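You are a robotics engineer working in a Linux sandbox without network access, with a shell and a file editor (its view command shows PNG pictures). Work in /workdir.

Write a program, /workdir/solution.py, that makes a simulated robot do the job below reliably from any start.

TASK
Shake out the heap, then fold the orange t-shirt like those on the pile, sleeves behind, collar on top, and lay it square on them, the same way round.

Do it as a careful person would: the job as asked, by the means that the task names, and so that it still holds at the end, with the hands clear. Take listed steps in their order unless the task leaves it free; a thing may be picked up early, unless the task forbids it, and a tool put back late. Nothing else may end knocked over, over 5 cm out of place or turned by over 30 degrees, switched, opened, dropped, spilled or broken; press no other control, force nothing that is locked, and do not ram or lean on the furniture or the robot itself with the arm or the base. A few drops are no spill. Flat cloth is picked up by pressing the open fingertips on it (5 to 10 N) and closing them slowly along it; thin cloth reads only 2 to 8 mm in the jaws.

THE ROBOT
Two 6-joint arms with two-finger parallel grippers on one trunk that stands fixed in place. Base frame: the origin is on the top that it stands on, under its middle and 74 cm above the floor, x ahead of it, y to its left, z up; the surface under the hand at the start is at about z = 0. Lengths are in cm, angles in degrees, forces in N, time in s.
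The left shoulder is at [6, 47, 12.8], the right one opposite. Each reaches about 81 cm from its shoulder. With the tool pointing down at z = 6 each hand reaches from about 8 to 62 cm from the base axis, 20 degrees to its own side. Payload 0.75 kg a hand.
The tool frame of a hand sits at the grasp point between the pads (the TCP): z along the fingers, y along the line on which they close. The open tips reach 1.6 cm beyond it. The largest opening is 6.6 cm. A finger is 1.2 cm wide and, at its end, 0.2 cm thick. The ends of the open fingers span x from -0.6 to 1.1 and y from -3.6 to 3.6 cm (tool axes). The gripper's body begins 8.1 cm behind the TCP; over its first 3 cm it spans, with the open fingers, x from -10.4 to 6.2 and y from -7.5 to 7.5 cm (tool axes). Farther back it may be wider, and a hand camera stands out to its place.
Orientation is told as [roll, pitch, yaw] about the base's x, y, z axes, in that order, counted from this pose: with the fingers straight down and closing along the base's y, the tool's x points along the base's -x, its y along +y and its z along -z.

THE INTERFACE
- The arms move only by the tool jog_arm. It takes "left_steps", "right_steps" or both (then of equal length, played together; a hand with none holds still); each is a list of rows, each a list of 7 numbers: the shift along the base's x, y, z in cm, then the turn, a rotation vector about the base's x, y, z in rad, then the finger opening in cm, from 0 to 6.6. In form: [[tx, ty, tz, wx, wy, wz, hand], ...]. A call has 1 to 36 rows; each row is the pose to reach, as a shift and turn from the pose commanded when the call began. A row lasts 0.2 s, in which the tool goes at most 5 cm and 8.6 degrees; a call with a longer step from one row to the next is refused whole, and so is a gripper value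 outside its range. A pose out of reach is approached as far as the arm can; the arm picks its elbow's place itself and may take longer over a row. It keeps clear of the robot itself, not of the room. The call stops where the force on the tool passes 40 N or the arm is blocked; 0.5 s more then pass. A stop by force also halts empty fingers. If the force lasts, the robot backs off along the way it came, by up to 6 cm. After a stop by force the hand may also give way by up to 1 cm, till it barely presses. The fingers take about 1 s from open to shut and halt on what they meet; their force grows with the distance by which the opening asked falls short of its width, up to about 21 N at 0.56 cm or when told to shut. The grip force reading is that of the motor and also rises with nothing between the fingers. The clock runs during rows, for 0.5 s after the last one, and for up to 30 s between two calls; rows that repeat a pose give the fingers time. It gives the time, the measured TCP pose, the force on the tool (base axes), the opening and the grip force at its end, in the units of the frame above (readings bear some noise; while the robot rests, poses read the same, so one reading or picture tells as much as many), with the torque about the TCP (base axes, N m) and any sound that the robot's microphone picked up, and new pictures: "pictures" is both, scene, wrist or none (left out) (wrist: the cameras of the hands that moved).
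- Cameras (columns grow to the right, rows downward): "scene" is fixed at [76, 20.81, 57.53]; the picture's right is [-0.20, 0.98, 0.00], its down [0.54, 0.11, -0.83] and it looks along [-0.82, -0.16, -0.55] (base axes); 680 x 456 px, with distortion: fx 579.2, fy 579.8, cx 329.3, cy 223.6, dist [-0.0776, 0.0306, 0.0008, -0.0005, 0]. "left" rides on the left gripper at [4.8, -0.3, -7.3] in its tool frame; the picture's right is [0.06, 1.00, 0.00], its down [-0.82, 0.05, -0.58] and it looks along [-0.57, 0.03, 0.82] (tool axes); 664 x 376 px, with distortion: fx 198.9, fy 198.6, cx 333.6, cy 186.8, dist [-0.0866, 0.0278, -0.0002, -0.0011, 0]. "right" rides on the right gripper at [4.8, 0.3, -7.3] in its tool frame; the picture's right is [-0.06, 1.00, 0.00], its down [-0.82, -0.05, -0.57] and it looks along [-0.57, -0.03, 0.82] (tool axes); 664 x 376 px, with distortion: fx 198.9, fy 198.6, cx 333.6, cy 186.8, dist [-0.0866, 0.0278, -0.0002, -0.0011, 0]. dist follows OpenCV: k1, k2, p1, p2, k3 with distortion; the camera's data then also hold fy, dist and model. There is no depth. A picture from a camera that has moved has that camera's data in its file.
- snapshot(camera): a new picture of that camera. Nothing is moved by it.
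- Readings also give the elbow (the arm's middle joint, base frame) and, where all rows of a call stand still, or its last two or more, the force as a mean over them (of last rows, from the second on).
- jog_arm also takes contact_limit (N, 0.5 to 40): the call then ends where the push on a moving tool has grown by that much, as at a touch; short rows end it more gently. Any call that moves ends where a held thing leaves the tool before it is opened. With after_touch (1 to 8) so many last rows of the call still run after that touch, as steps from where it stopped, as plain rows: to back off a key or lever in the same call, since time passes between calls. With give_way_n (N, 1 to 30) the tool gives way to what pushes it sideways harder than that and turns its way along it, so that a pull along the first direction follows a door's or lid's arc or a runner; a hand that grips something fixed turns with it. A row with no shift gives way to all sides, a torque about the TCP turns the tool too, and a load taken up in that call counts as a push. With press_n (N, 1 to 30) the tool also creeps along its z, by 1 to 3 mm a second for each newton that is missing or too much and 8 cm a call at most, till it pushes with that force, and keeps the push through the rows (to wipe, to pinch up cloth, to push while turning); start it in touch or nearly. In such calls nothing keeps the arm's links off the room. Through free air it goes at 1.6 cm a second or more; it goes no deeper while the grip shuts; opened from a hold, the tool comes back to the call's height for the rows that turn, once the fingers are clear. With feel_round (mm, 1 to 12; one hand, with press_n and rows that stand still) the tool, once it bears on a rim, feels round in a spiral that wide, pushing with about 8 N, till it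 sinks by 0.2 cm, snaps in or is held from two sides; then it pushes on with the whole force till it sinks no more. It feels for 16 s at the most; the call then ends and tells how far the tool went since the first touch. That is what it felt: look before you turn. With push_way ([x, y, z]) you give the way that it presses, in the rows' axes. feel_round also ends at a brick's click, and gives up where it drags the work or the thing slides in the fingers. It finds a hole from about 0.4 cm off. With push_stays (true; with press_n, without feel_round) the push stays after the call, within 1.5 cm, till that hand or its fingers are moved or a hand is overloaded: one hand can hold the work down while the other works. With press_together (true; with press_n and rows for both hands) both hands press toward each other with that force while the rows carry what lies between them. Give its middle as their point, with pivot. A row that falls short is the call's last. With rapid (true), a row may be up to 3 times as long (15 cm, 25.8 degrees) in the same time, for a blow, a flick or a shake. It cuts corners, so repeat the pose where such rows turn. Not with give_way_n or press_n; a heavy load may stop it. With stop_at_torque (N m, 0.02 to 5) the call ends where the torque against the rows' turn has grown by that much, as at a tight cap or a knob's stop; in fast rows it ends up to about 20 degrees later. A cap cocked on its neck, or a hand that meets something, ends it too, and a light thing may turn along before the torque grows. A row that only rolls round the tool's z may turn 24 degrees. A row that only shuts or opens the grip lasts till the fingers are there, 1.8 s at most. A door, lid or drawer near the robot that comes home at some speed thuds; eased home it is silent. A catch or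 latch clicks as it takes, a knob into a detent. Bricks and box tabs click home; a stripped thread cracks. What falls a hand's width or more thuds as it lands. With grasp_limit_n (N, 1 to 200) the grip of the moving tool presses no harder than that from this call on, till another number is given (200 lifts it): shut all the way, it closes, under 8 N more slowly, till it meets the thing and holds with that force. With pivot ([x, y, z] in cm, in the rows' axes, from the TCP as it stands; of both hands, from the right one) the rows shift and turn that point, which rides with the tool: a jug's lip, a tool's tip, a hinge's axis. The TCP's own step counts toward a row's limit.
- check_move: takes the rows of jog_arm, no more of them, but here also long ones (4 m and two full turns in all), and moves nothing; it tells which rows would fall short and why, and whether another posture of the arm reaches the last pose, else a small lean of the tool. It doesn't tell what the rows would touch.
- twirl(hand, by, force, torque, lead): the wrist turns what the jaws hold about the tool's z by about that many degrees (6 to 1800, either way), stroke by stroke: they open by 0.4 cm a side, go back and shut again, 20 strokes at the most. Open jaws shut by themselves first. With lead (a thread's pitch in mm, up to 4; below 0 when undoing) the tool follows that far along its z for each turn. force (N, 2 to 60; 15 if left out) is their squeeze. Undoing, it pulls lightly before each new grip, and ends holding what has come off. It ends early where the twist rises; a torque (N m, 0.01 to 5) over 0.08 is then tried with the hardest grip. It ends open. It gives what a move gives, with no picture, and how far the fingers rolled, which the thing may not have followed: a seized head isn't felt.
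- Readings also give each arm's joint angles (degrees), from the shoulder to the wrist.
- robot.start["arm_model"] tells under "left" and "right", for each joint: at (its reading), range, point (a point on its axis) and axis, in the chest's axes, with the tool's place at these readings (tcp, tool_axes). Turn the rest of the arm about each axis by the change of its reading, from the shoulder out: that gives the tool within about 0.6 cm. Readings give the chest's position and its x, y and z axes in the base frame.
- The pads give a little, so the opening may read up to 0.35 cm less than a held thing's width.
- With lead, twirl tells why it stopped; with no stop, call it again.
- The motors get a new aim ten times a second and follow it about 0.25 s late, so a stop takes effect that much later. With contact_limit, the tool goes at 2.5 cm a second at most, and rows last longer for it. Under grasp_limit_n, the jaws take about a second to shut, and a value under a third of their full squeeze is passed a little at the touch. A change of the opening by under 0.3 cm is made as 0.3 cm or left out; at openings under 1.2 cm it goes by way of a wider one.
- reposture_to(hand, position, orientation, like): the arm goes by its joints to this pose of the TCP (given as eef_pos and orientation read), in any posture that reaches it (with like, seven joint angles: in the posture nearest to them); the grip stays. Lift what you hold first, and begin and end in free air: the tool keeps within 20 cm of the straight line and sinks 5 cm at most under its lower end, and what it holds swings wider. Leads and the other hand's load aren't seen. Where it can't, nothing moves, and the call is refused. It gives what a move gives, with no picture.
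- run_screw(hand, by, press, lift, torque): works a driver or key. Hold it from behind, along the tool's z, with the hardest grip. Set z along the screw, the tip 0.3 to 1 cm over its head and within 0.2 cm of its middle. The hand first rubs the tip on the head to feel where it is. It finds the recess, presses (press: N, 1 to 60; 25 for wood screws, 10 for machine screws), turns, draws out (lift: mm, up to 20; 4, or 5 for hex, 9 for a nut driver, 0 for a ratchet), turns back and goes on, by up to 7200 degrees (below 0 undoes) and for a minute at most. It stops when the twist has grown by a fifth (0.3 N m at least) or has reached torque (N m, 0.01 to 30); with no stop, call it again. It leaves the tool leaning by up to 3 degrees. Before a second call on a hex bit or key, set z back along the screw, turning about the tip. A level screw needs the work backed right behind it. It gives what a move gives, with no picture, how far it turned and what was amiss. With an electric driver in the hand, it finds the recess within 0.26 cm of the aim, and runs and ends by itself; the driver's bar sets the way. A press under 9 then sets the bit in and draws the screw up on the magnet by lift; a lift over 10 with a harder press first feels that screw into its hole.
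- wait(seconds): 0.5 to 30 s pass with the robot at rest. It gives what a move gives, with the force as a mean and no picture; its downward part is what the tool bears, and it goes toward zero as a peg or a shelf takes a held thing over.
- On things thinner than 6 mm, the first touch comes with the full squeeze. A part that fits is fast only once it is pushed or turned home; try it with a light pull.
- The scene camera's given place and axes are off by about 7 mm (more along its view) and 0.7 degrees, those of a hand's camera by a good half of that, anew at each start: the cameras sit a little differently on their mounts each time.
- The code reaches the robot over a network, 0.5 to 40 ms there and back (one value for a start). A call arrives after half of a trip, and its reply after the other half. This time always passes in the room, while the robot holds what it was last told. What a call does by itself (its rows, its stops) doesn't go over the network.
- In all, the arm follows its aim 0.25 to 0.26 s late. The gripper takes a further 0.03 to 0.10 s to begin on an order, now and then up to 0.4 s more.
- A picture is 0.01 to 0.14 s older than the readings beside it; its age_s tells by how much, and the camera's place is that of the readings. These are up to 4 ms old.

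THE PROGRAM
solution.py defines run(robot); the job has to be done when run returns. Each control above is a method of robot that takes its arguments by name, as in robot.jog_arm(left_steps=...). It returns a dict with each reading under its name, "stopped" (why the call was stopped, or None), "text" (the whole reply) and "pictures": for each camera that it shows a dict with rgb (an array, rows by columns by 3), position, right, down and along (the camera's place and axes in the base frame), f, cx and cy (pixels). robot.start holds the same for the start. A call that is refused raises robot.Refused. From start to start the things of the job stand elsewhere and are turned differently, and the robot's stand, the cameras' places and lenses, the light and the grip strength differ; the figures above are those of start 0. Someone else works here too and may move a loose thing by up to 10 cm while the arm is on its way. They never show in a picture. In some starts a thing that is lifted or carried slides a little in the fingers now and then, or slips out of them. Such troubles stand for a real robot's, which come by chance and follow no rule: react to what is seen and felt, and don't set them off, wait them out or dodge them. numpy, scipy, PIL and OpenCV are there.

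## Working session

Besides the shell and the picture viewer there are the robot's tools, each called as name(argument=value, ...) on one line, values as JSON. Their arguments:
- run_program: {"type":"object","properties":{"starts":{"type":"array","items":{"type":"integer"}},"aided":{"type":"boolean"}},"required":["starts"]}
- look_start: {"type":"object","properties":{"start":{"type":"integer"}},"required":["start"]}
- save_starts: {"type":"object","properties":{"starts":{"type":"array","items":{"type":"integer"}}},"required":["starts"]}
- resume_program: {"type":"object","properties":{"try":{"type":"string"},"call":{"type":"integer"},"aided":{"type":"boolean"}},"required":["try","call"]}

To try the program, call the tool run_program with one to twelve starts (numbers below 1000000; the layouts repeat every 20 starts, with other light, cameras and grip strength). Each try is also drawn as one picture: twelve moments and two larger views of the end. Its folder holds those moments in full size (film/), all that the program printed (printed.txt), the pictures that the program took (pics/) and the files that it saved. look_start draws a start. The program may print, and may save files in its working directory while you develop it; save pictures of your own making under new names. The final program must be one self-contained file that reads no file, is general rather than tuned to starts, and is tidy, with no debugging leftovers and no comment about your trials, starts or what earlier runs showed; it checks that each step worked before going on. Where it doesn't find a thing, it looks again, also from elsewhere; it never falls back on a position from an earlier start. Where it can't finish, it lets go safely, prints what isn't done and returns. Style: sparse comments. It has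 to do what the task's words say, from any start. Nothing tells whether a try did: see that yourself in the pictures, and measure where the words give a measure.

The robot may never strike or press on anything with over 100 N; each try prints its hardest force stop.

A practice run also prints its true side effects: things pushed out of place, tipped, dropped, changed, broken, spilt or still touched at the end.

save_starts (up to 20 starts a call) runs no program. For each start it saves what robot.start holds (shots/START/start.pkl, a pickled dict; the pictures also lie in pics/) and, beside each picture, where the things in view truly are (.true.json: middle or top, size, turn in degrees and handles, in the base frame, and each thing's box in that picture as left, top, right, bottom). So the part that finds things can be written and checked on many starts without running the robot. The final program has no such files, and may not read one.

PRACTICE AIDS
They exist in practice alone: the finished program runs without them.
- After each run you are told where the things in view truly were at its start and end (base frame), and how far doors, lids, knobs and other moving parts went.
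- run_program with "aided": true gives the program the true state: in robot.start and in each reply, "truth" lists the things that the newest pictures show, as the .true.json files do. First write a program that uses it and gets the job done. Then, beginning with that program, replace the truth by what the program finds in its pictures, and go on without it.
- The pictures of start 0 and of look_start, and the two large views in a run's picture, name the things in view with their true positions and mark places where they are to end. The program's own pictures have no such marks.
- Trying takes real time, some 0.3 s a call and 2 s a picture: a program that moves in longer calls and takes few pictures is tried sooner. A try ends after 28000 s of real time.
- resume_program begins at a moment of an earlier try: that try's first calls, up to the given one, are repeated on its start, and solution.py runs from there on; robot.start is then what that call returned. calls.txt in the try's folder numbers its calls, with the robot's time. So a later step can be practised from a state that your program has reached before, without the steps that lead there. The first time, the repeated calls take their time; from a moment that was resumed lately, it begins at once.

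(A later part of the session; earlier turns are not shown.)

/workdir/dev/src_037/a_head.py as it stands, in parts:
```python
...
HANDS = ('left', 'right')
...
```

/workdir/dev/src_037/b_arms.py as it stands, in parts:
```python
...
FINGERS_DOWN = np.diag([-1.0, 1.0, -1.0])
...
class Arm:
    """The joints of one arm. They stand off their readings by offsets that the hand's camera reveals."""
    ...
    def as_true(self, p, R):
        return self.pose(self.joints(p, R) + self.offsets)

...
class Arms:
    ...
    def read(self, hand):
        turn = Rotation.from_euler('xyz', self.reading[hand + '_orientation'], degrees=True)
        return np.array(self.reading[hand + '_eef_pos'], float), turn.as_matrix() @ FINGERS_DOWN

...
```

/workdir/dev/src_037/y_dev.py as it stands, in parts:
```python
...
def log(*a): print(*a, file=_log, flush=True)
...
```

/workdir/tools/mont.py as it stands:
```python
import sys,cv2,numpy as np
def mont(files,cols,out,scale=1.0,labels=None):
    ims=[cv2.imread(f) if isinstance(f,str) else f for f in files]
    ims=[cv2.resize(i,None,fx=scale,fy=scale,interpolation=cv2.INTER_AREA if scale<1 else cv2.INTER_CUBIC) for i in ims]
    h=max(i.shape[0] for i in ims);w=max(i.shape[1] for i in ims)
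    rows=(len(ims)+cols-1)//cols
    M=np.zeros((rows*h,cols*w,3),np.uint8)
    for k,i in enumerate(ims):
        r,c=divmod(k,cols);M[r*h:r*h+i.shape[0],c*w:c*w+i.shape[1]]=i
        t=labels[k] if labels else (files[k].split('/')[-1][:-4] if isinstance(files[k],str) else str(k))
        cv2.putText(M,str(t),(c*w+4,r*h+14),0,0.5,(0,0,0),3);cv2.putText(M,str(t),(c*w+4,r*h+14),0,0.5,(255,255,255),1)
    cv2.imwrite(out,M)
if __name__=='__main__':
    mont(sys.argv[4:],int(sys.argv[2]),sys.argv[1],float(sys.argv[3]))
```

```bash
cd /workdir && cat > tools/pinches.py <<'P'
exec(open('/workdir/tools/data.py').read())
np.set_printoptions(precision=1,suppress=True,linewidth=200)
rows=[]
for d in sorted(sum([glob.glob('/workdir/runs/%s_*'%p) for p in sys.argv[1].split()],[])):
    A={h:Arm(h) for h in HANDS}; C=[]
    for l in open(d+'/log.txt'):
        if l.startswith('PLACES'):
            v=re.findall(r'\[([^\]]*)\]',l); A['left'].offsets=np.array(v[1].split(),float); A['right'].offsets=np.array(v[2].split(),float)
        m=re.match(r'#(\d+) \[(\w+)\] t=([\d.]+) r=\d+ n=(\d+)',l)
        if m:
            H={}
            for h,p,o,F,w in re.findall(r'([lr]) \[([^\]]*)\] \[([^\]]*)\] F\[([^\]]*)\] w([-\d.]+)',l):
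                h={'l':'left','r':'right'}[h]; R=Rotation.from_euler('xyz',np.array(o.split(),float),degrees=True).as_matrix()@FINGERS_DOWN
                P,Q=A[h].as_true(np.array(p.split(),float),R); H[h]=(P+1.6*Q[:,2],np.array(F.split(),float),float(w),Q)
            C.append((int(m.group(1)),m.group(2),float(m.group(3)),int(m.group(4)),H))
    for i,c in enumerate(C[:-2]):
        if c[1]=='pinch' and c[3]==8 and C[i-1][1]=='set_down':
            j=i
            while C[j+1][3]==8 and C[j+1][1]=='pinch': j+=1
            for h in c[4]:
                rows.append((d.split('/')[-1],c[0],h[0],len(c[4]),C[i-1][4][h][0][2],C[j][4][h][0][2],C[j][4][h][1][2],C[j+1][4][h][2],c[2]-C[i-1][2],C[j][4][h][0][:2],np.degrees(np.arcsin(c[4][h][3][2,1]))))
ok=[r for r in rows if r[7]>.07]; bad=[r for r in rows if r[7]<=.07]
print(len(ok),len(bad))
for n,i in (('z before',4),('z after',5),('F',6),('dt',8),('tilt',10)): print(n,np.percentile([r[i] for r in ok],[1,5,25,50,75,95,99]))
for r in bad: print(r[0],r[1],r[2],r[3],'z %.1f -> %.1f F %.0f w %.2f dt %.1f'%r[4:9],r[9],'tilt %.0f'%r[10])
P
python3 tools/pinches.py '036 037'
```

```text
519 60
z before [0.4 0.7 0.9 1.2 1.4 2.3 6.8]
z after [-0.6 -0.3  0.1  0.5  0.8  1.4  5.2]
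F [ 4.  6.  7.  7.  8. 10. 11.]
dt [ 3.3  3.7  4.3  4.9  5.8  9.7 12.5]
tilt [-2.  -1.8 -1.1 -0.1  1.   1.5  1.9]
036_start12 87 r 1 z 1.3 -> -0.1 F 8 w 0.00 dt 8.3 [ 15.  -23.1] tilt 1
036_start12 112 r 2 z 1.4 -> 0.4 F 4 w 0.00 dt 3.6 [  9.8 -17.2] tilt 1
036_start4 83 l 2 z 1.8 -> 1.7 F 8 w 0.00 dt 9.8 [58.3  4.3] tilt -0
036_start4 83 r 2 z 1.3 -> 1.3 F 7 w 0.00 dt 9.8 [58.3 -9.2] tilt 1
036_start4 87 l 2 z 2.2 -> 1.9 F 11 w 0.00 dt 9.5 [57.4  1.6] tilt 1
036_start4 87 r 2 z 1.8 -> 1.2 F 12 w 0.00 dt 9.5 [57.3 -8.9] tilt -1
036_start8 152 l 1 z 2.3 -> 0.1 F 3 w 0.00 dt 3.5 [16.6  3.1] tilt -2
037_start10 127 l 2 z 6.5 -> 4.4 F 2 w 0.00 dt 3.9 [19.8 23.3] tilt -1
037_start10 127 r 2 z 6.9 -> 4.5 F 1 w 0.00 dt 3.9 [16.5 10.3] tilt 1
037_start10 131 l 2 z 7.1 -> 4.1 F 3 w 0.00 dt 3.9 [20.2 22.6] tilt -1
037_start10 131 r 2 z 8.5 -> 5.6 F 1 w 0.00 dt 3.9 [16.6 11.4] tilt -1
037_start10 135 l 2 z 7.0 -> 5.0 F 3 w 0.00 dt 3.9 [21.8 22.6] tilt -1
037_start10 135 r 2 z 8.3 -> 6.0 F 0 w 0.00 dt 3.9 [18.1 10.3] tilt -1
037_start10 139 l 2 z 6.4 -> 4.0 F 2 w 0.00 dt 3.5 [22.  22.5] tilt -1
037_start10 139 r 2 z 7.9 -> 5.3 F 1 w 0.00 dt 3.5 [18. 10.] tilt -0
037_start15 127 l 2 z 6.9 -> 5.3 F 2 w 0.00 dt 3.3 [25.1 18.7] tilt -1
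037_start15 127 r 2 z 6.2 -> 4.2 F 1 w 0.00 dt 3.3 [23.3  4.8] tilt 1
037_start15 131 l 2 z 6.6 -> 3.8 F 7 w 0.00 dt 3.5 [24.8 18.3] tilt -1
037_start15 131 r 2 z 8.2 -> 5.4 F 1 w 0.00 dt 3.5 [23.7  5.8] tilt -1
037_start15 135 l 2 z 7.2 -> 5.3 F 2 w 0.00 dt 3.7 [26.7 17.9] tilt -2
037_start15 135 r 2 z 8.1 -> 5.6 F 1 w 0.00 dt 3.7 [24.8  5.5] tilt -1
037_start15 139 l 2 z 6.9 -> 4.3 F 2 w 0.00 dt 3.5 [26.4 18.2] tilt -1
037_start15 139 r 2 z 7.8 -> 5.0 F 1 w 0.00 dt 3.5 [25.3  5.5] tilt 0
037_start17 110 l 2 z 6.5 -> 5.3 F 2 w 0.00 dt 3.7 [19.4 24.2] tilt -1
037_start17 110 r 2 z 6.3 -> 3.3 F 1 w 0.00 dt 3.7 [18.8 10.3] tilt 0
037_start17 114 l 2 z 5.9 -> 0.8 F 3 w 0.00 dt 8.1 [19.8 22.6] tilt 0
037_start17 114 r 2 z 7.9 -> 0.8 F 4 w 0.00 dt 8.1 [18.2 13.8] tilt 0
037_start17 118 l 2 z 6.7 -> 3.3 F 4 w 0.00 dt 8.5 [21.5 22.9] tilt 1
037_start17 118 r 2 z 8.1 -> 1.7 F 4 w 0.00 dt 8.5 [19.9 12.7] tilt -1
037_start17 122 l 2 z 6.8 -> 5.2 F 4 w 0.00 dt 3.9 [21.5 23.6] tilt 1
037_start17 122 r 2 z 7.9 -> 4.1 F 1 w 0.00 dt 3.9 [20.7 10.9] tilt -1
037_start23 92 r 1 z 1.3 -> 0.1 F 6 w 0.00 dt 3.7 [ 36.3 -19.2] tilt 1
037_start24 65 l 1 z 0.9 -> -0.7 F 8 w 0.00 dt 8.7 [50.3 10.1] tilt -1
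037_start24 69 l 1 z 2.5 -> 0.1 F 1 w 0.00 dt 3.6 [50.7  9.6] tilt -1
037_start24 75 l 1 z 1.5 -> -0.7 F 3 w 0.00 dt 3.6 [50.1 10.6] tilt -1
037_start24 79 l 1 z 2.9 -> 0.4 F 1 w 0.00 dt 3.3 [50.8  9.9] tilt -1
037_start24 85 l 1 z 1.0 -> -1.0 F 7 w 0.00 dt 8.1 [49.9 10.8] tilt -1
037_start24 89 l 1 z 2.9 -> 0.0 F 2 w 0.00 dt 3.7 [50.6 10.1] tilt -1
037_start24 95 l 1 z 0.7 -> -1.0 F 6 w 0.00 dt 9.0 [49.8 11.2] tilt -1
037_start24 99 l 1 z 2.9 -> -0.3 F 2 w 0.00 dt 3.5 [50.5 10.4] tilt -1
037_start24 105 l 1 z 1.1 -> -0.9 F 6 w 0.00 dt 8.3 [49.7 11.5] tilt -1
037_start24 109 l 1 z 2.7 -> 0.2 F 2 w 0.00 dt 3.5 [50.4 10.9] tilt -1
037_start24 115 l 1 z 1.1 -> -0.9 F 7 w 0.00 dt 4.3 [49.4 11.7] tilt -1
037_start24 119 l 1 z 2.1 -> -0.3 F 2 w 0.00 dt 3.6 [50.1 10.8] tilt -1
037_start24 125 l 1 z 1.0 -> -0.9 F 6 w 0.00 dt 3.6 [49.3 12.1] tilt -1
037_start24 129 l 1 z 2.9 -> -0.3 F 2 w 0.00 dt 3.5 [50.3 11.6] tilt -1
037_start24 135 l 1 z 1.2 -> -0.8 F 5 w 0.05 dt 3.9 [49.5 12.1] tilt -1
037_start24 139 l 1 z 2.6 -> 0.1 F 1 w 0.00 dt 3.6 [50.6 11.5] tilt -1
037_start33 132 l 2 z 6.6 -> 3.2 F 5 w 0.00 dt 3.9 [20.7 29.5] tilt -1
037_start33 137 l 2 z 6.7 -> 3.9 F 7 w 0.00 dt 6.4 [21.1 29.7] tilt 1
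037_start33 141 l 2 z 6.8 -> 4.5 F 6 w 0.00 dt 6.3 [22.9 29.7] tilt 1
037_start33 145 l 2 z 6.5 -> 3.9 F 9 w 0.00 dt 9.7 [22.9 30. ] tilt 1
037_start36 102 r 1 z 1.4 -> 0.0 F 4 w 0.00 dt 3.6 [ 16.6 -20.2] tilt 1
037_start5 127 r 2 z 6.8 -> 1.8 F 4 w 0.00 dt 8.9 [19.5  9.2] tilt 0
037_start5 131 l 2 z 7.1 -> 4.4 F 4 w 0.00 dt 3.8 [20.  18.7] tilt -1
037_start5 131 r 2 z 8.5 -> 5.0 F 1 w 0.01 dt 3.8 [20.5  8.4] tilt 0
037_start5 135 l 2 z 6.9 -> 4.1 F 7 w 0.00 dt 13.7 [21.1 18.6] tilt -1
037_start5 135 r 2 z 8.5 -> 5.0 F 8 w 0.00 dt 13.7 [22.3  9.5] tilt -1
037_start5 139 l 2 z 7.0 -> 2.7 F 11 w 0.00 dt 9.8 [20.6 17.9] tilt -1
037_start5 139 r 2 z 8.5 -> 5.0 F 11 w 0.06 dt 9.8 [22.4  9.6] tilt -1
```

```bash
cd /workdir && wc -l src/*.py && cat src/g_fold.py
```

```text
   75 src/a_head.py
  179 src/b_arms.py
  264 src/c_eyes.py
   87 src/d_shape.py
  289 src/e_job.py
   95 src/f_steps.py
  200 src/g_fold.py
   94 src/y_dev.py
   13 src/z1.py
    5 src/z2.py
    9 src/z3.py
 1310 total
# ---------------------------------------------------------------- folding and stacking

class Folder(Opener):
    """Folds the face-down shirt into a packet of the pile's size. Poses are headed toward the collar."""

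    def fold_edge(self, mask, pose, side, along, crease, inset, onward=0.0):
        """Takes the shirt's edge at one place over a crease that lies this far from its middle line."""
        across = side * extent(mask, pose, 1, along)[(side + 1) // 2] - inset
        spot = place(pose, [along, side * across])
        hand = 'left' if side * unit(pose[2])[0] > 0 else 'right'
        self.pinch({hand: self.stance(hand, spot, pose[2], period=180)}, opening=4)
        self.carry_over({hand: at(place(pose, [along + onward, side * (2 * crease - across)]), 4)}, rise=0.8)

    def next_fold(self, mask, pose):
        """What to fold in next: the hem's corners, the sleeves, then whatever still sticks out."""
        half = self.pile.width / 2
        along, across = within(pose, points(mask)).T
        for side in (1, -1):
            if (side * across[np.abs(along + 16) < 0.6] > half + 3.5).any():
                return side, -16, half + 0.1, 1.0
        for side in (1, -1):
            if (side * across[np.abs(along - 8) < 0.6] > half + 4.5).any():
                sleeve = along[(side * across > 15.3) & (along > 0)]
                return side, sleeve.mean() - 1.5 if len(sleeve) > 150 else 8, half + 0.6, 1.5, 1.5
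        far = np.abs(across).argmax()
        side = int(np.sign(across[far]))
        if side * across[far] > half + 2.4:
            near = (side * (across[far] - across) < 1) & (np.abs(along - along[far]) < 8)
            return side, np.median(along[near]), half, 1.0

    def fold_sides(self, mask, pose):
        for _ in range(11):
            fold = self.next_fold(mask, pose)
            if not fold:
                return mask
            with suppress(Slip):
                self.fold_edge(mask, pose, *fold)
            mask = self.survey(1.0).mask
        raise Trouble('the sides do not stay folded')

    def take_end(self, mask, pose, across, inset, height=0.6):
        """Pinches the end that lies away from the collar with both hands, farther in if need be."""
        edge = np.array([[extent(mask, pose, 0, b)[0], b] for b in across])
        with suppress(Trouble):
            return self.pinch(self.facing(*place(pose, edge + [inset, 0])), 4, height)
        return self.pinch(self.facing(*place(pose, edge + [inset + 1.5, 0])), 4, height)

    def fold_in_half(self, mask, angle):
        strip = block_round(mask, angle, 0)
        if not (38 < strip.length < 47 and abs(strip.width - self.pile.width - 0.7) < 3.2):
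            raise Trouble('the sides are not folded neatly')
        crease = strip.length / 2 - self.pile.length - 1.7
        edges = extent(mask, strip.pose, 1, 4 - strip.length / 2)
        across = edges.mean() + np.array([-1, 1]) * max(np.ptp(edges) / 2 - 2, 6.6)
        goals = {}
        for h, spot in self.take_end(mask, strip.pose, across, 2.1).items():
            along, b = within(strip.pose, spot)
            goals[h] = at(place(strip.pose, [2 * crease - along, b - edges.mean()]), 4.5)
        self.carry_over(goals, rise=0.8)
        return self.find_packet(angle)

    def find_packet(self, angle):
        mask = self.survey(1.5).mask
        packet = block_round(mask, angle, 3.0)
        if max(abs(np.subtract(packet[1:3], self.pile[1:3]) - 0.6)) > 2.4 or fill_of(mask, packet) < 0.8:
            raise Trouble('the shirt is not folded neatly')
        return packet, mask

    def slide_packet(self, packet, goal):
        """Both hands press on the packet and move it toward a pose, by a quarter turn at most."""
        d = goal[:2] - packet.pose[:2]
        turn = np.clip(wrap(goal[2] - packet.pose[2]), -90, 90) if norm(d) < 9 else 0.0
        if abs(turn) < 25:
            d[1] += np.clip(2 * d[1], -2.3, 2.3)  # the leaves shear before they slide
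        stops = []
        for share in np.linspace(0, 1, int(max(abs(turn) / 10, norm(d) / 1.5)) + 2):
            angle = turn * (share - 0.5)
            stops.append({h: Touch(packet.pose[:2] + d * share + SIDE[h] * (7 + share * abs(turn) / 150) * unit(90 + angle),
                                   tool(0.7 * angle - 90 * SIDE[h], 28), 0) for h in HANDS})
        self.set_down(stops[0], 4, packet.height - 0.8)
        self.arms.move({h: [Way(rows=4)] + [Way(self.arms.position(h) + at(stop[h].point - stops[0][h].point, 0), stop[h].rotation)
                                            for stop in stops[1:]] for h in HANDS}, press_n=3)
        self.arms.shift({h: 10 * UP for h in HANDS})
        return self.find_packet(packet.pose[2] + turn)

    def ready_packet(self, packet, mask):
        """Brings the packet clear of the pile's way, with its crease at the far end."""
        goal = np.array([31, max(-10, self.mat[1] - 9.5), 180])
        for _ in range(7):
            d = packet.pose[:2] - goal[:2]
            if abs(d[0]) < 8 and -4 < d[1] < 2.5 and abs(wrap(packet.pose[2] - 180)) < 24:
                return packet, mask
            packet, mask = self.slide_packet(packet, goal)
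        raise Trouble('the folded shirt could not be turned')

    def lay_on_pile(self, packet, mask, nudge):
        """Lifts the packet by the ends of its crease and lays it on the pile with the collar's leaf up."""
        across = np.array([-1, 1]) * max(packet.width / 2 - 2.5, 6.6)
        middle = np.mean(list(self.take_end(mask, packet.pose, across, 1.3, packet.height - 1).values()), 0)
        half, top, way = self.span() / 2 + 0.3, self.pile.height + 0.5, np.sign(unit(packet.pose[2])[0])
        hang = top + packet.length - 1.3
        self.abreast(half, [(way, packet.height + 6, 30), (7 * way, packet.height + 16, 32), (10 * way, hang + 5, 35)],
                     np.r_[middle, wrap(packet.pose[2], 180)], step=3.5)
        self.check_grip(HANDS)
        line, end = np.r_[place(self.pile.pose, nudge), self.pile.pose[2]], 1.4 - packet.length / 2
        self.abreast(half, [(15, hang + 4.5, 40)] * 3, line, step=3)
        # A call for each stop: every call makes up for what the hands have fallen behind.
        for stop in ((15, hang + 2.5, 40), (14.5, hang + 0.5, 40), (13, hang - 3.5, 40), (end + 14, top + 13, 35),
                     (end + 5, top + 6.5, 30), (end + 1, top + 3.2, 30), (end, top + 2.2, 30)):
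            self.check_grip(HANDS)
            self.abreast(half, [stop], line, step=2.5)
        self.let_go({h: 2.5 * SIDE[h] * unit(line[2] + 90) for h in HANDS})

    def misfit(self):
        """How far the shirt lies off the pile, along and across, its overhang, and how the stack looks."""
        self.arms.move({h: self.parked(h)[:1 if h == 'left' else 2] for h in HANDS})
        views, height = self.look_at(self.pile.pose[:2]), self.pile.height + 2
        things, white = from_above(views, height)
        middle = filled(rectangle(self.pile.pose, self.pile.length - 3, self.pile.width - 3))
        seen = pile_in(views, height, self.pile.pose[2])
        if seen and area(white & middle) > 15:
            q = within(self.pile.pose, outline(max(things, key=lambda thing: area(thing & middle))))
            over = np.maximum([q.max(0), -q.min(0)] - np.array(self.pile[1:3]) / 2, 0)
            if over.max() < 6 and over.min(0).max() < 2:
                return over[0] - over[1], over.max(), seen
        raise Trouble('the shirt lies untidily on the pile')

    def take_off_pile(self):
        spot = place(self.pile.pose, [-7, -3])
        self.shake_out('left', self.stance('left', spot, -90, period=180, strict=0.3), self.pile.height + 2.5)

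    def stack(self, packet, mask):
        """Slides the pile to where both hands reach it and lays the packet on it."""
        self.arms.move({'right': self.parked('right')})
        self.find_pile()
        angle, nudge = np.clip(self.pile.pose[2], -15, -7), np.array([0, -0.5])
        room = rectangle(np.array([0, 0, angle]), *self.pile[1:3])[:, 1].max() + 3.2
        self.slide_pile(np.array([29 - 0.17 * angle, GY[mask].max() + room, angle]), 1)
        for allowed in (2.0, 2.2, 2.5):
            self.lay_on_pile(packet, mask, nudge)
            shift, overhang, seen = self.misfit()
            if overhang < allowed:
                return self.adopt(seen)
            packet = packet._replace(pose=np.r_[place(self.pile.pose, shift), seen.pose[2]], height=self.pile.height + 3.5)
            mask, nudge = filled(rectangle(*packet[:3])), nudge - 0.5 * shift
        raise Trouble('the shirt does not lie square on the pile')

    def adopt(self, stack):
        """From here on the pile is known by the look of the shirt on top of it."""
        if self.home is not None:
            self.home = np.r_[place(self.home, within(self.pile.pose, stack.pose[:2])), self.home[2]]
        self.pile = stack

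    def fold(self):
        try:
            mask, pose = self.open_out()
        except Lost:
            self.take_off_pile()
            mask, pose = self.open_out()
        strip = self.fold_sides(mask, pose)
        self.stack(*self.ready_packet(*self.fold_in_half(strip, pose[2])))

    def put_pile_back(self):
        """Slides the pile home, with a gap left to the foot of the left arm."""
        def gap(pose):
            return norm(resample(rectangle(pose, *self.pile[1:3]), 0.5) - foot).min()

        def at_home(pose):
            return norm(pose[:2] - self.home[:2]) < 3.3 and abs(wrap(pose[2] - self.home[2])) < 17 and gap(pose) > 11

        foot = SHOULDER['left'][:2]
        if self.home is not None:
            aside = np.clip(12.5 - gap(self.home), 0, 2.2) * unit(heading(self.home[:2] - foot))
            self.find_pile()
            self.slide_pile(self.home + [*aside, 0], -1, at_home)
        self.arms.move({h: self.parked(h) for h in HANDS})

    def attempt(self, step, tries):
        """Tries a step till it works; gives what went wrong last if it never does."""
        for _ in range(tries):
            try:
                return step()
            except Trouble as trouble:
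                problem = trouble
                self.put_down()
            if self.arms.reading['t'] > LAST_START and step == self.fold:
                break
        return problem

    def work(self):
        problem = self.attempt(self.find_places, 3) or self.attempt(self.fold, 20)
        if problem:
            print(f'Not done: the shirt is not folded and laid square on the pile ({problem}).')
        problem = self.attempt(self.put_pile_back, 3)
        if problem:
            print(f'Not done: the pile is not back in its place ({problem}).')


def run(robot):
    Folder(robot).work()
```

```bash
cd /workdir && cat src/e_job.py
```

```text
# ---------------------------------------------------------------- looking and handling

STANCE_ANGLES = np.array([(yaw, lean) for yaw in range(-180, 180, 6) for lean in (-24, -12, 0, 8, 16, 24, 30, 36, 42, 48)])
STANCES = np.array([tool(*angles) for angles in STANCE_ANGLES])
Touch = namedtuple('Touch', 'point rotation cost')
Sight = namedtuple('Sight', 'mask face_up')


class Workplace:
    """Where the mat, the pile and the shirt are."""

    def __init__(self, robot):
        self.arms = Arms(robot)
        self.mat = self.pile = self.home = None
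        self.lane = self.skew = 0.0

    def look(self, spots, inward=0, lean=0):
        ways = {h: [Way(spot, tool(-inward * SIDE[h], lean), 6.6)] for h, spot in spots.items()}
        pictures = self.arms.move(ways, pictures='wrist')['pictures']
        return [View(pictures[h], self.arms.arm[h], self.arms.read(h)) for h in spots]

    def look_over_mat(self):
        stops = [{'left': (25, self.lane + 14, 32), 'right': (18, self.lane - 14, 31)},
                 {'left': (41, self.lane + 14, 24), 'right': (46, self.lane - 14, 24)}]
        return [view for stop in stops[::1 if self.arms.position('left')[0] < 33 else -1] for view in self.look(stop)]

    def find_places(self):
        views = [View(self.arms.robot.snapshot(camera='scene')['pictures']['scene'])] + self.look_over_mat()
        views += self.look({h: (35, 14 * SIDE[h], 24) for h in HANDS}, 90, 30)
        for doubt in (4, 1, 0.6, 0.6):
            self.mat = calibrate(views, doubt=doubt)
            for arm in self.arms.arm.values():
                fit_offsets(arm, views)
        above = self.find_pile()
        aside = self.look({'left': at(self.pile.pose[:2] - [7, 16], 30)})
        calibrate(aside, self.mat)
        self.pile = pile_in(above, print_height(above + aside, self.pile)) or self.pile

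    def look_at(self, spot):
        views = self.look({'left': at(np.subtract(spot, [7, 0]), 37)})
        calibrate(views, self.mat)
        return views

    def find_pile(self):
        """Looks for the pile till it lies right under the camera; gives that view."""
        elsewhere = [(30, 34), (32, 18), (30, 46), (40, 32), (22, 28)]
        spot = self.pile.pose[:2] if self.pile else elsewhere.pop(0)
        for _ in range(9):
            views = self.look_at(spot)
            pile = pile_in(views, self.pile.height, self.pile.pose[2]) if self.pile else pile_in(views, 4.0)
            if pile and norm(pile.pose[:2] - spot) < 4.5:
                self.pile = self.pile._replace(pose=pile.pose) if self.pile else pile
                return views
            if not pile and not elsewhere:
                break
            spot = pile.pose[:2] if pile else elsewhere.pop(0)
        raise Trouble('the pile is not in view')

    def survey(self, z=0.6):
        views = self.look_over_mat()
        calibrate(views, self.mat)
        things, white = from_above(views, z, self.pile)
        beside_pile = filled(rectangle(self.pile.pose, self.pile.length + 4.5, self.pile.width + 5))
        if any(area(thing & beside_pile) > 8 for thing in things) or len(things) > 1:
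            with suppress(Trouble):
                self.find_pile()
                things, white = from_above(views, z, self.pile)
        if not things:
            raise Lost('the shirt is not in view')
        return Sight(things[0], area(white & shrink(things[0], disc(1))) > 6)


class Hands(Workplace):
    """Ways to handle cloth."""

    def parked(self, hand):
        return [Way(at(self.arms.position(hand), max(self.arms.position(hand)[2], 16))),
                Way((28, self.lane + 36 * SIDE[hand], 28), tool(-20 * SIDE[hand]))]

    def stance(self, hand, xy, yaw, partner=None, period=360, strict=1.0):
        """The best way to set a hand's tips on the cloth at xy, facing about yaw; None if there is none."""
        arm, spot = self.arms.arm[hand], at(xy, 0.3)
        partner = None if partner is None else at(partner, 0)
        good = arm.can_take(spot + UP, STANCES, 1, partner) & arm.can_take(spot + 7 * UP, STANCES, 0.3, partner)
        body = spot + (GRIPPER_BODY - [0, 0, 1.6]) @ STANCES.transpose(0, 2, 1)
        across = within(self.mat, body[..., :2])[..., 1]
        beside = ((across < -self.mat[4] / 2 - 0.5) & (body[..., 2] < 9.5)) | ((across > self.mat[4] / 2 - 1) & (body[..., 2] < 6.5))
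        good &= ~beside.any(1)
        cost = strict * np.abs(wrap(STANCE_ANGLES[:, 0] - yaw, period)) + 0.6 * np.abs(STANCE_ANGLES[:, 1])
        cost += 0.1 * np.abs(wrap(STANCE_ANGLES[:, 0] - azimuth(hand, xy)))
        best = np.where(good, cost, np.inf).argmin()
        return Touch(np.array(xy, float), STANCES[best], cost[best]) if good[best] else None

    def facing(self, p, q, strict=1.0):
        """Touches for both hands at two points, facing each other; None if they can't be had."""
        options = []
        for left, right in ((p, q), (q, p)):
            if left[1] > right[1] - 3:
                pair = {'left': self.stance('left', left, heading(right - left), right, strict=strict),
                        'right': self.stance('right', right, heading(left - right), left, strict=strict)}
                if all(pair.values()):
                    options.append(pair)
        return min(options, key=lambda pair: sum(t.cost for t in pair.values()), default=None)

    def set_down(self, touches, opening, height=0.6):
        if not touches or not all(touches.values()):
            raise Trouble('the shirt is out of reach')
        ways = {h: self.parked(h) for h in HANDS}
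        for h, t in touches.items():
            above = at(t.point, height) - 1.6 * t.rotation[:, 2]
            ways[h] = [Way(at(self.arms.position(h), max(self.arms.position(h)[2], 12))),
                       Way(above + 10 * UP, t.rotation, opening), Way(above)]
        self.arms.move(ways)

    def pinch(self, touches, opening=4.5, height=0.6):
        """Gathers the cloth between the fingertips; gives the places at which it is held."""
        for push in (5, 8):
            self.set_down(touches, opening, height)
            for _ in range(3):
                with suppress(Slip):  # cloth that gathers in the closing jaws can pass for a slip
                    self.arms.move({h: [Way(rows=2), Way(opening=0, rows=5), Way()] for h in touches},
                                   press_n=push, grasp_limit_n=6)
                    break
            with suppress(Slip):
                self.arms.shift({h: 3 * UP for h in touches}, step=1.6)
            if all(map(self.holds, touches)):
                return {h: touch.point for h, touch in touches.items()}
            self.arms.move({h: [Way(at(self.arms.position(h), height + 2)), Way(opening=opening)] for h in touches})
        raise Slip('the jaws catch no cloth')

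    def holds(self, hand):
        return self.arms.opening[hand] < 1 and self.arms.width(hand) > 0.07

    def check_grip(self, hands):
        if not all(map(self.holds, hands)):
            raise Slip('the shirt slipped out of the jaws')

    def let_go(self, wipes):
        """Opens the jaws, wipes the cloth off them the given way and rises."""
        ways = {}
        for h, wipe in wipes.items():
            p = self.arms.position(h)
            ways[h] = [Way(opening=3), Way(p + at(wipe, 0.6), rows=3), Way(p + at(wipe, 12))]
        self.arms.move(ways)

    def carry_over(self, goals, rise):
        """Takes what the hands hold over an arc to these points and leaves it there."""
        ways, wipes = {}, {}
        for h, goal in goals.items():
            p = self.arms.position(h)
            d, angles = goal - p, np.linspace(0, np.pi, 11)[1:]
            ways[h] = [Way(p + d * (1 - np.cos(t)) / 2 + UP * rise * norm(d) / 2 * np.sin(t)) for t in angles]
            wipes[h] = 2.5 * unit(heading(d))
        self.arms.move(ways)
        self.check_grip(goals)
        self.let_go(wipes)

    def shake(self, hands):
        ways = {h: [Way(self.arms.position(h) - depth * UP) for depth in (10, 10, 0, 0) * 2] for h in hands}
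        self.arms.move(ways, step=14, rapid=True)
        self.check_grip(hands)

    def abreast(self, half, stops, line=None, **options):
        """Both hands, this far to either side of a line (else the lane), go through stops of (along, z, lean)."""
        line = np.array([0, self.lane, 0]) if line is None else line
        self.arms.move({h: [Way(at(place(line, [a, half * SIDE[h]]), z), tool(line[2] - 86 * SIDE[h], lean))
                            for a, z, lean in stops] for h in HANDS}, **options)

    def span(self):
        return norm(self.arms.position('left') - self.arms.position('right'))

    def stretch(self):
        """Draws the hands apart till the cloth between them is taut."""
        for turn in range(8):
            hand, before = HANDS[turn % 2], self.span()
            self.arms.move({hand: [Way(rows=8)]}, press_n=2, push_way=[0, SIDE[hand], 0])
            if self.span() < before + 1.8 or self.span() > 44:
                break

    def shake_out(self, hand, touch, height=0.6):
        """Lifts the shirt by one point, shakes it and draws it out along the mat's diagonal."""
        self.pinch({hand: touch}, height=height)
        side = SIDE[hand]
        top, far = (34, self.lane + 14 * side, 52), (58, self.lane + 14 * side, 45)
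        near = (17, side * max(side * self.lane - 12, -12), 3.5)
        self.arms.move({hand: [Way(self.arms.position(hand) + 20 * UP), Way(top, tool(azimuth(hand, top), 60))]})
        self.shake([hand])
        self.arms.move({hand: [Way(far), Way(rows=2), Way(near, tool(-100 * side, 28))]})
        self.let_go({hand: np.zeros(2)})
        return np.array([near[:2], near[:2]])

    def hoist(self, half):
        self.abreast(half, [(30, 46, 55)])
        self.check_grip(HANDS)

    def print_shows(self):
        views = [View(self.arms.reading['pictures'][h], self.arms.arm[h], self.arms.read(h)) for h in HANDS]
        things, white = from_above(views, 0.6, self.pile)
        return sum(area(white & shrink(thing, disc(1)) & (np.abs(GY - self.lane) < 9)) for thing in things) > 8

    def draw_down(self, half, outward, watch=False):
        """Shakes the hanging shirt and draws it down along the lane; if watched, it stops where the print comes up."""
        self.shake(HANDS)
        start, end, top = (62, 20, 38) if half > 16.2 else (8.5, 54.5, 43) if outward else (62, 14, 43)
        reach, way = LONGEST - np.clip(13.5 - half, 0, 3), np.sign(end - start)
        start = min(start, 6 + np.sqrt(reach ** 2 - (47 + abs(self.lane) - half) ** 2 - (44 - SHOULDER['left'][2]) ** 2))
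        first, low = np.array([start, top, 50]), np.array([end - 5 * way, 4.5, 16])
        stops = [(start, 44, 55)] * 3 + [first]
        if watch:
            self.abreast(half, stops + [first + 0.72 * (low - first)], pictures='wrist')
            if self.print_shows():
                self.hoist(half)
                return self.draw_down(half, not outward)
        self.abreast(half, ([] if watch else stops) + [low, (end, 2.4, 16)])
        return way

    def spread(self, touches, outward, face_down=False):
        """Lifts the shirt by two points, draws it taut and lays it along the lane, to the robot or outward."""
        self.pinch(touches)
        half = self.span() / 2 - 0.3
        self.arms.shift({h: 9 * UP for h in HANDS})
        self.hoist(half)
        self.stretch()
        half = self.span() / 2 - 0.3
        self.hoist(half)
        way = self.draw_down(half, outward, face_down and half <= 16.2)
        held = np.array([self.arms.position(h)[:2] for h in HANDS])
        self.let_go({h: np.array([2 * way, 0.8 * SIDE[h]]) for h in HANDS})
        return held

    def put_down(self):
        """Leaves whatever the hands hold on the mat, and raises them."""
        for _ in range(3):
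            holding = [h for h in HANDS if self.holds(h)]
            with suppress(Trouble):
                if holding:
                    self.arms.move({h: [Way(at(self.arms.position(h), 34))] for h in HANDS})
                    self.abreast(np.clip(self.span() / 2, 7, 12), [(44, 30, 40), (24, 5, 28)],
                                 np.array([0, self.lane - 4 * SIDE[holding[0]] * (len(holding) == 1) - 2, 0]))
                self.arms.move({h: [Way(opening=4), Way(at(self.arms.position(h), 24))] for h in HANDS})
                return
        for h in HANDS:
            self.arms.reposture(h, (30, self.lane + 20 * SIDE[h], 24))

    def push_pile(self, goal):
        """One push toward a pose, with the left hand's open fingers against a side of the pile."""
        pose = self.pile.pose
        self.home = pose if self.home is None else self.home
        d, turn = goal[:2] - pose[:2], wrap(goal[2] - pose[2])
        side = np.sign(d @ unit(pose[2] + 90))
        inward, pushes = pose[2] + 90 * side, np.ceil(norm(d) / 13)
        aside = np.clip(wrap(heading(d) - inward) - turn / 2, -25, 25)
        slant = np.clip(aside, -10, 10)
        run = np.clip(d @ unit(inward + turn / 2 + aside) / pushes, 1.5, 13)
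        steer = np.clip(turn / 2 + 2 * (aside - slant) if pushes > 1 else turn + aside - slant, -1.6 * run, 1.6 * run)
        contact = np.array([-self.pile.width / 2 - 1, np.clip(-0.1 * slant - 2.2 * steer / run, -5, 5) - 0.7 * side])
        before, after = np.r_[pose[:2], inward], np.r_[pose[:2] + run * unit(inward + steer / 2 + slant), inward + steer]
        yaw, lean, start = pose[2] - 90 - self.skew, -9 * side, place(before, contact - [3.5, 0])
        with suppress(Trouble):
            self.arms.move({'right': self.parked('right'),
                            'left': [Way(at(start, 16), tool(yaw, lean), 6.6), Way(at(start, 3))]})
            self.arms.move({'left': [Way(at(place(before, contact), 2.9)),
                                     Way(at(place(after, contact), 2.9), tool(yaw + steer, lean))]}, step=1.2)
            self.pile = self.pile._replace(pose=np.r_[after[:2], pose[2] + steer])
        back, meant = self.arms.position('left') - at(2.5 * unit(inward + steer), 0), self.pile.pose[2]
        self.arms.move({'left': [Way(back), Way(at(back, 18))]})
        self.find_pile()
        self.skew = np.clip(self.skew + 0.6 * wrap(self.pile.pose[2] - meant), -8, 8)

    def slide_pile(self, goal, retreat, near_enough=None):
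        """Pushes the pile to a pose; where it arrives askew, it takes a new run from the side of retreat."""
        for _ in range(10):
            along, across = np.abs(within(goal, self.pile.pose[:2]))
            turn = abs(wrap(goal[2] - self.pile.pose[2]))
            if near_enough(self.pile.pose) if near_enough else across < 1.8 and along < 2.8 and turn < 13:
                return
            self.push_pile(goal if across > 1.5 else np.r_[place(goal, [0, 11 * retreat]), goal[2]])
        raise Trouble('the pile could not be slid into place')

    def make_room(self):
        """Chooses the lane on which the shirt is worked, and slides the pile off it if need be."""
        edge = lambda: rectangle(*self.pile[:3])[:, 1].min()
        lack = self.mat[1] - 3.5 + 23 - edge()
        if lack > 4:
            with suppress(Trouble):
                self.find_pile()
                self.slide_pile(self.pile.pose + [0, lack + 2, 0], 1)
        self.lane = np.clip(min(0, edge() - 24.5), self.mat[1] - 3.5, self.mat[1] + 3.5)
```

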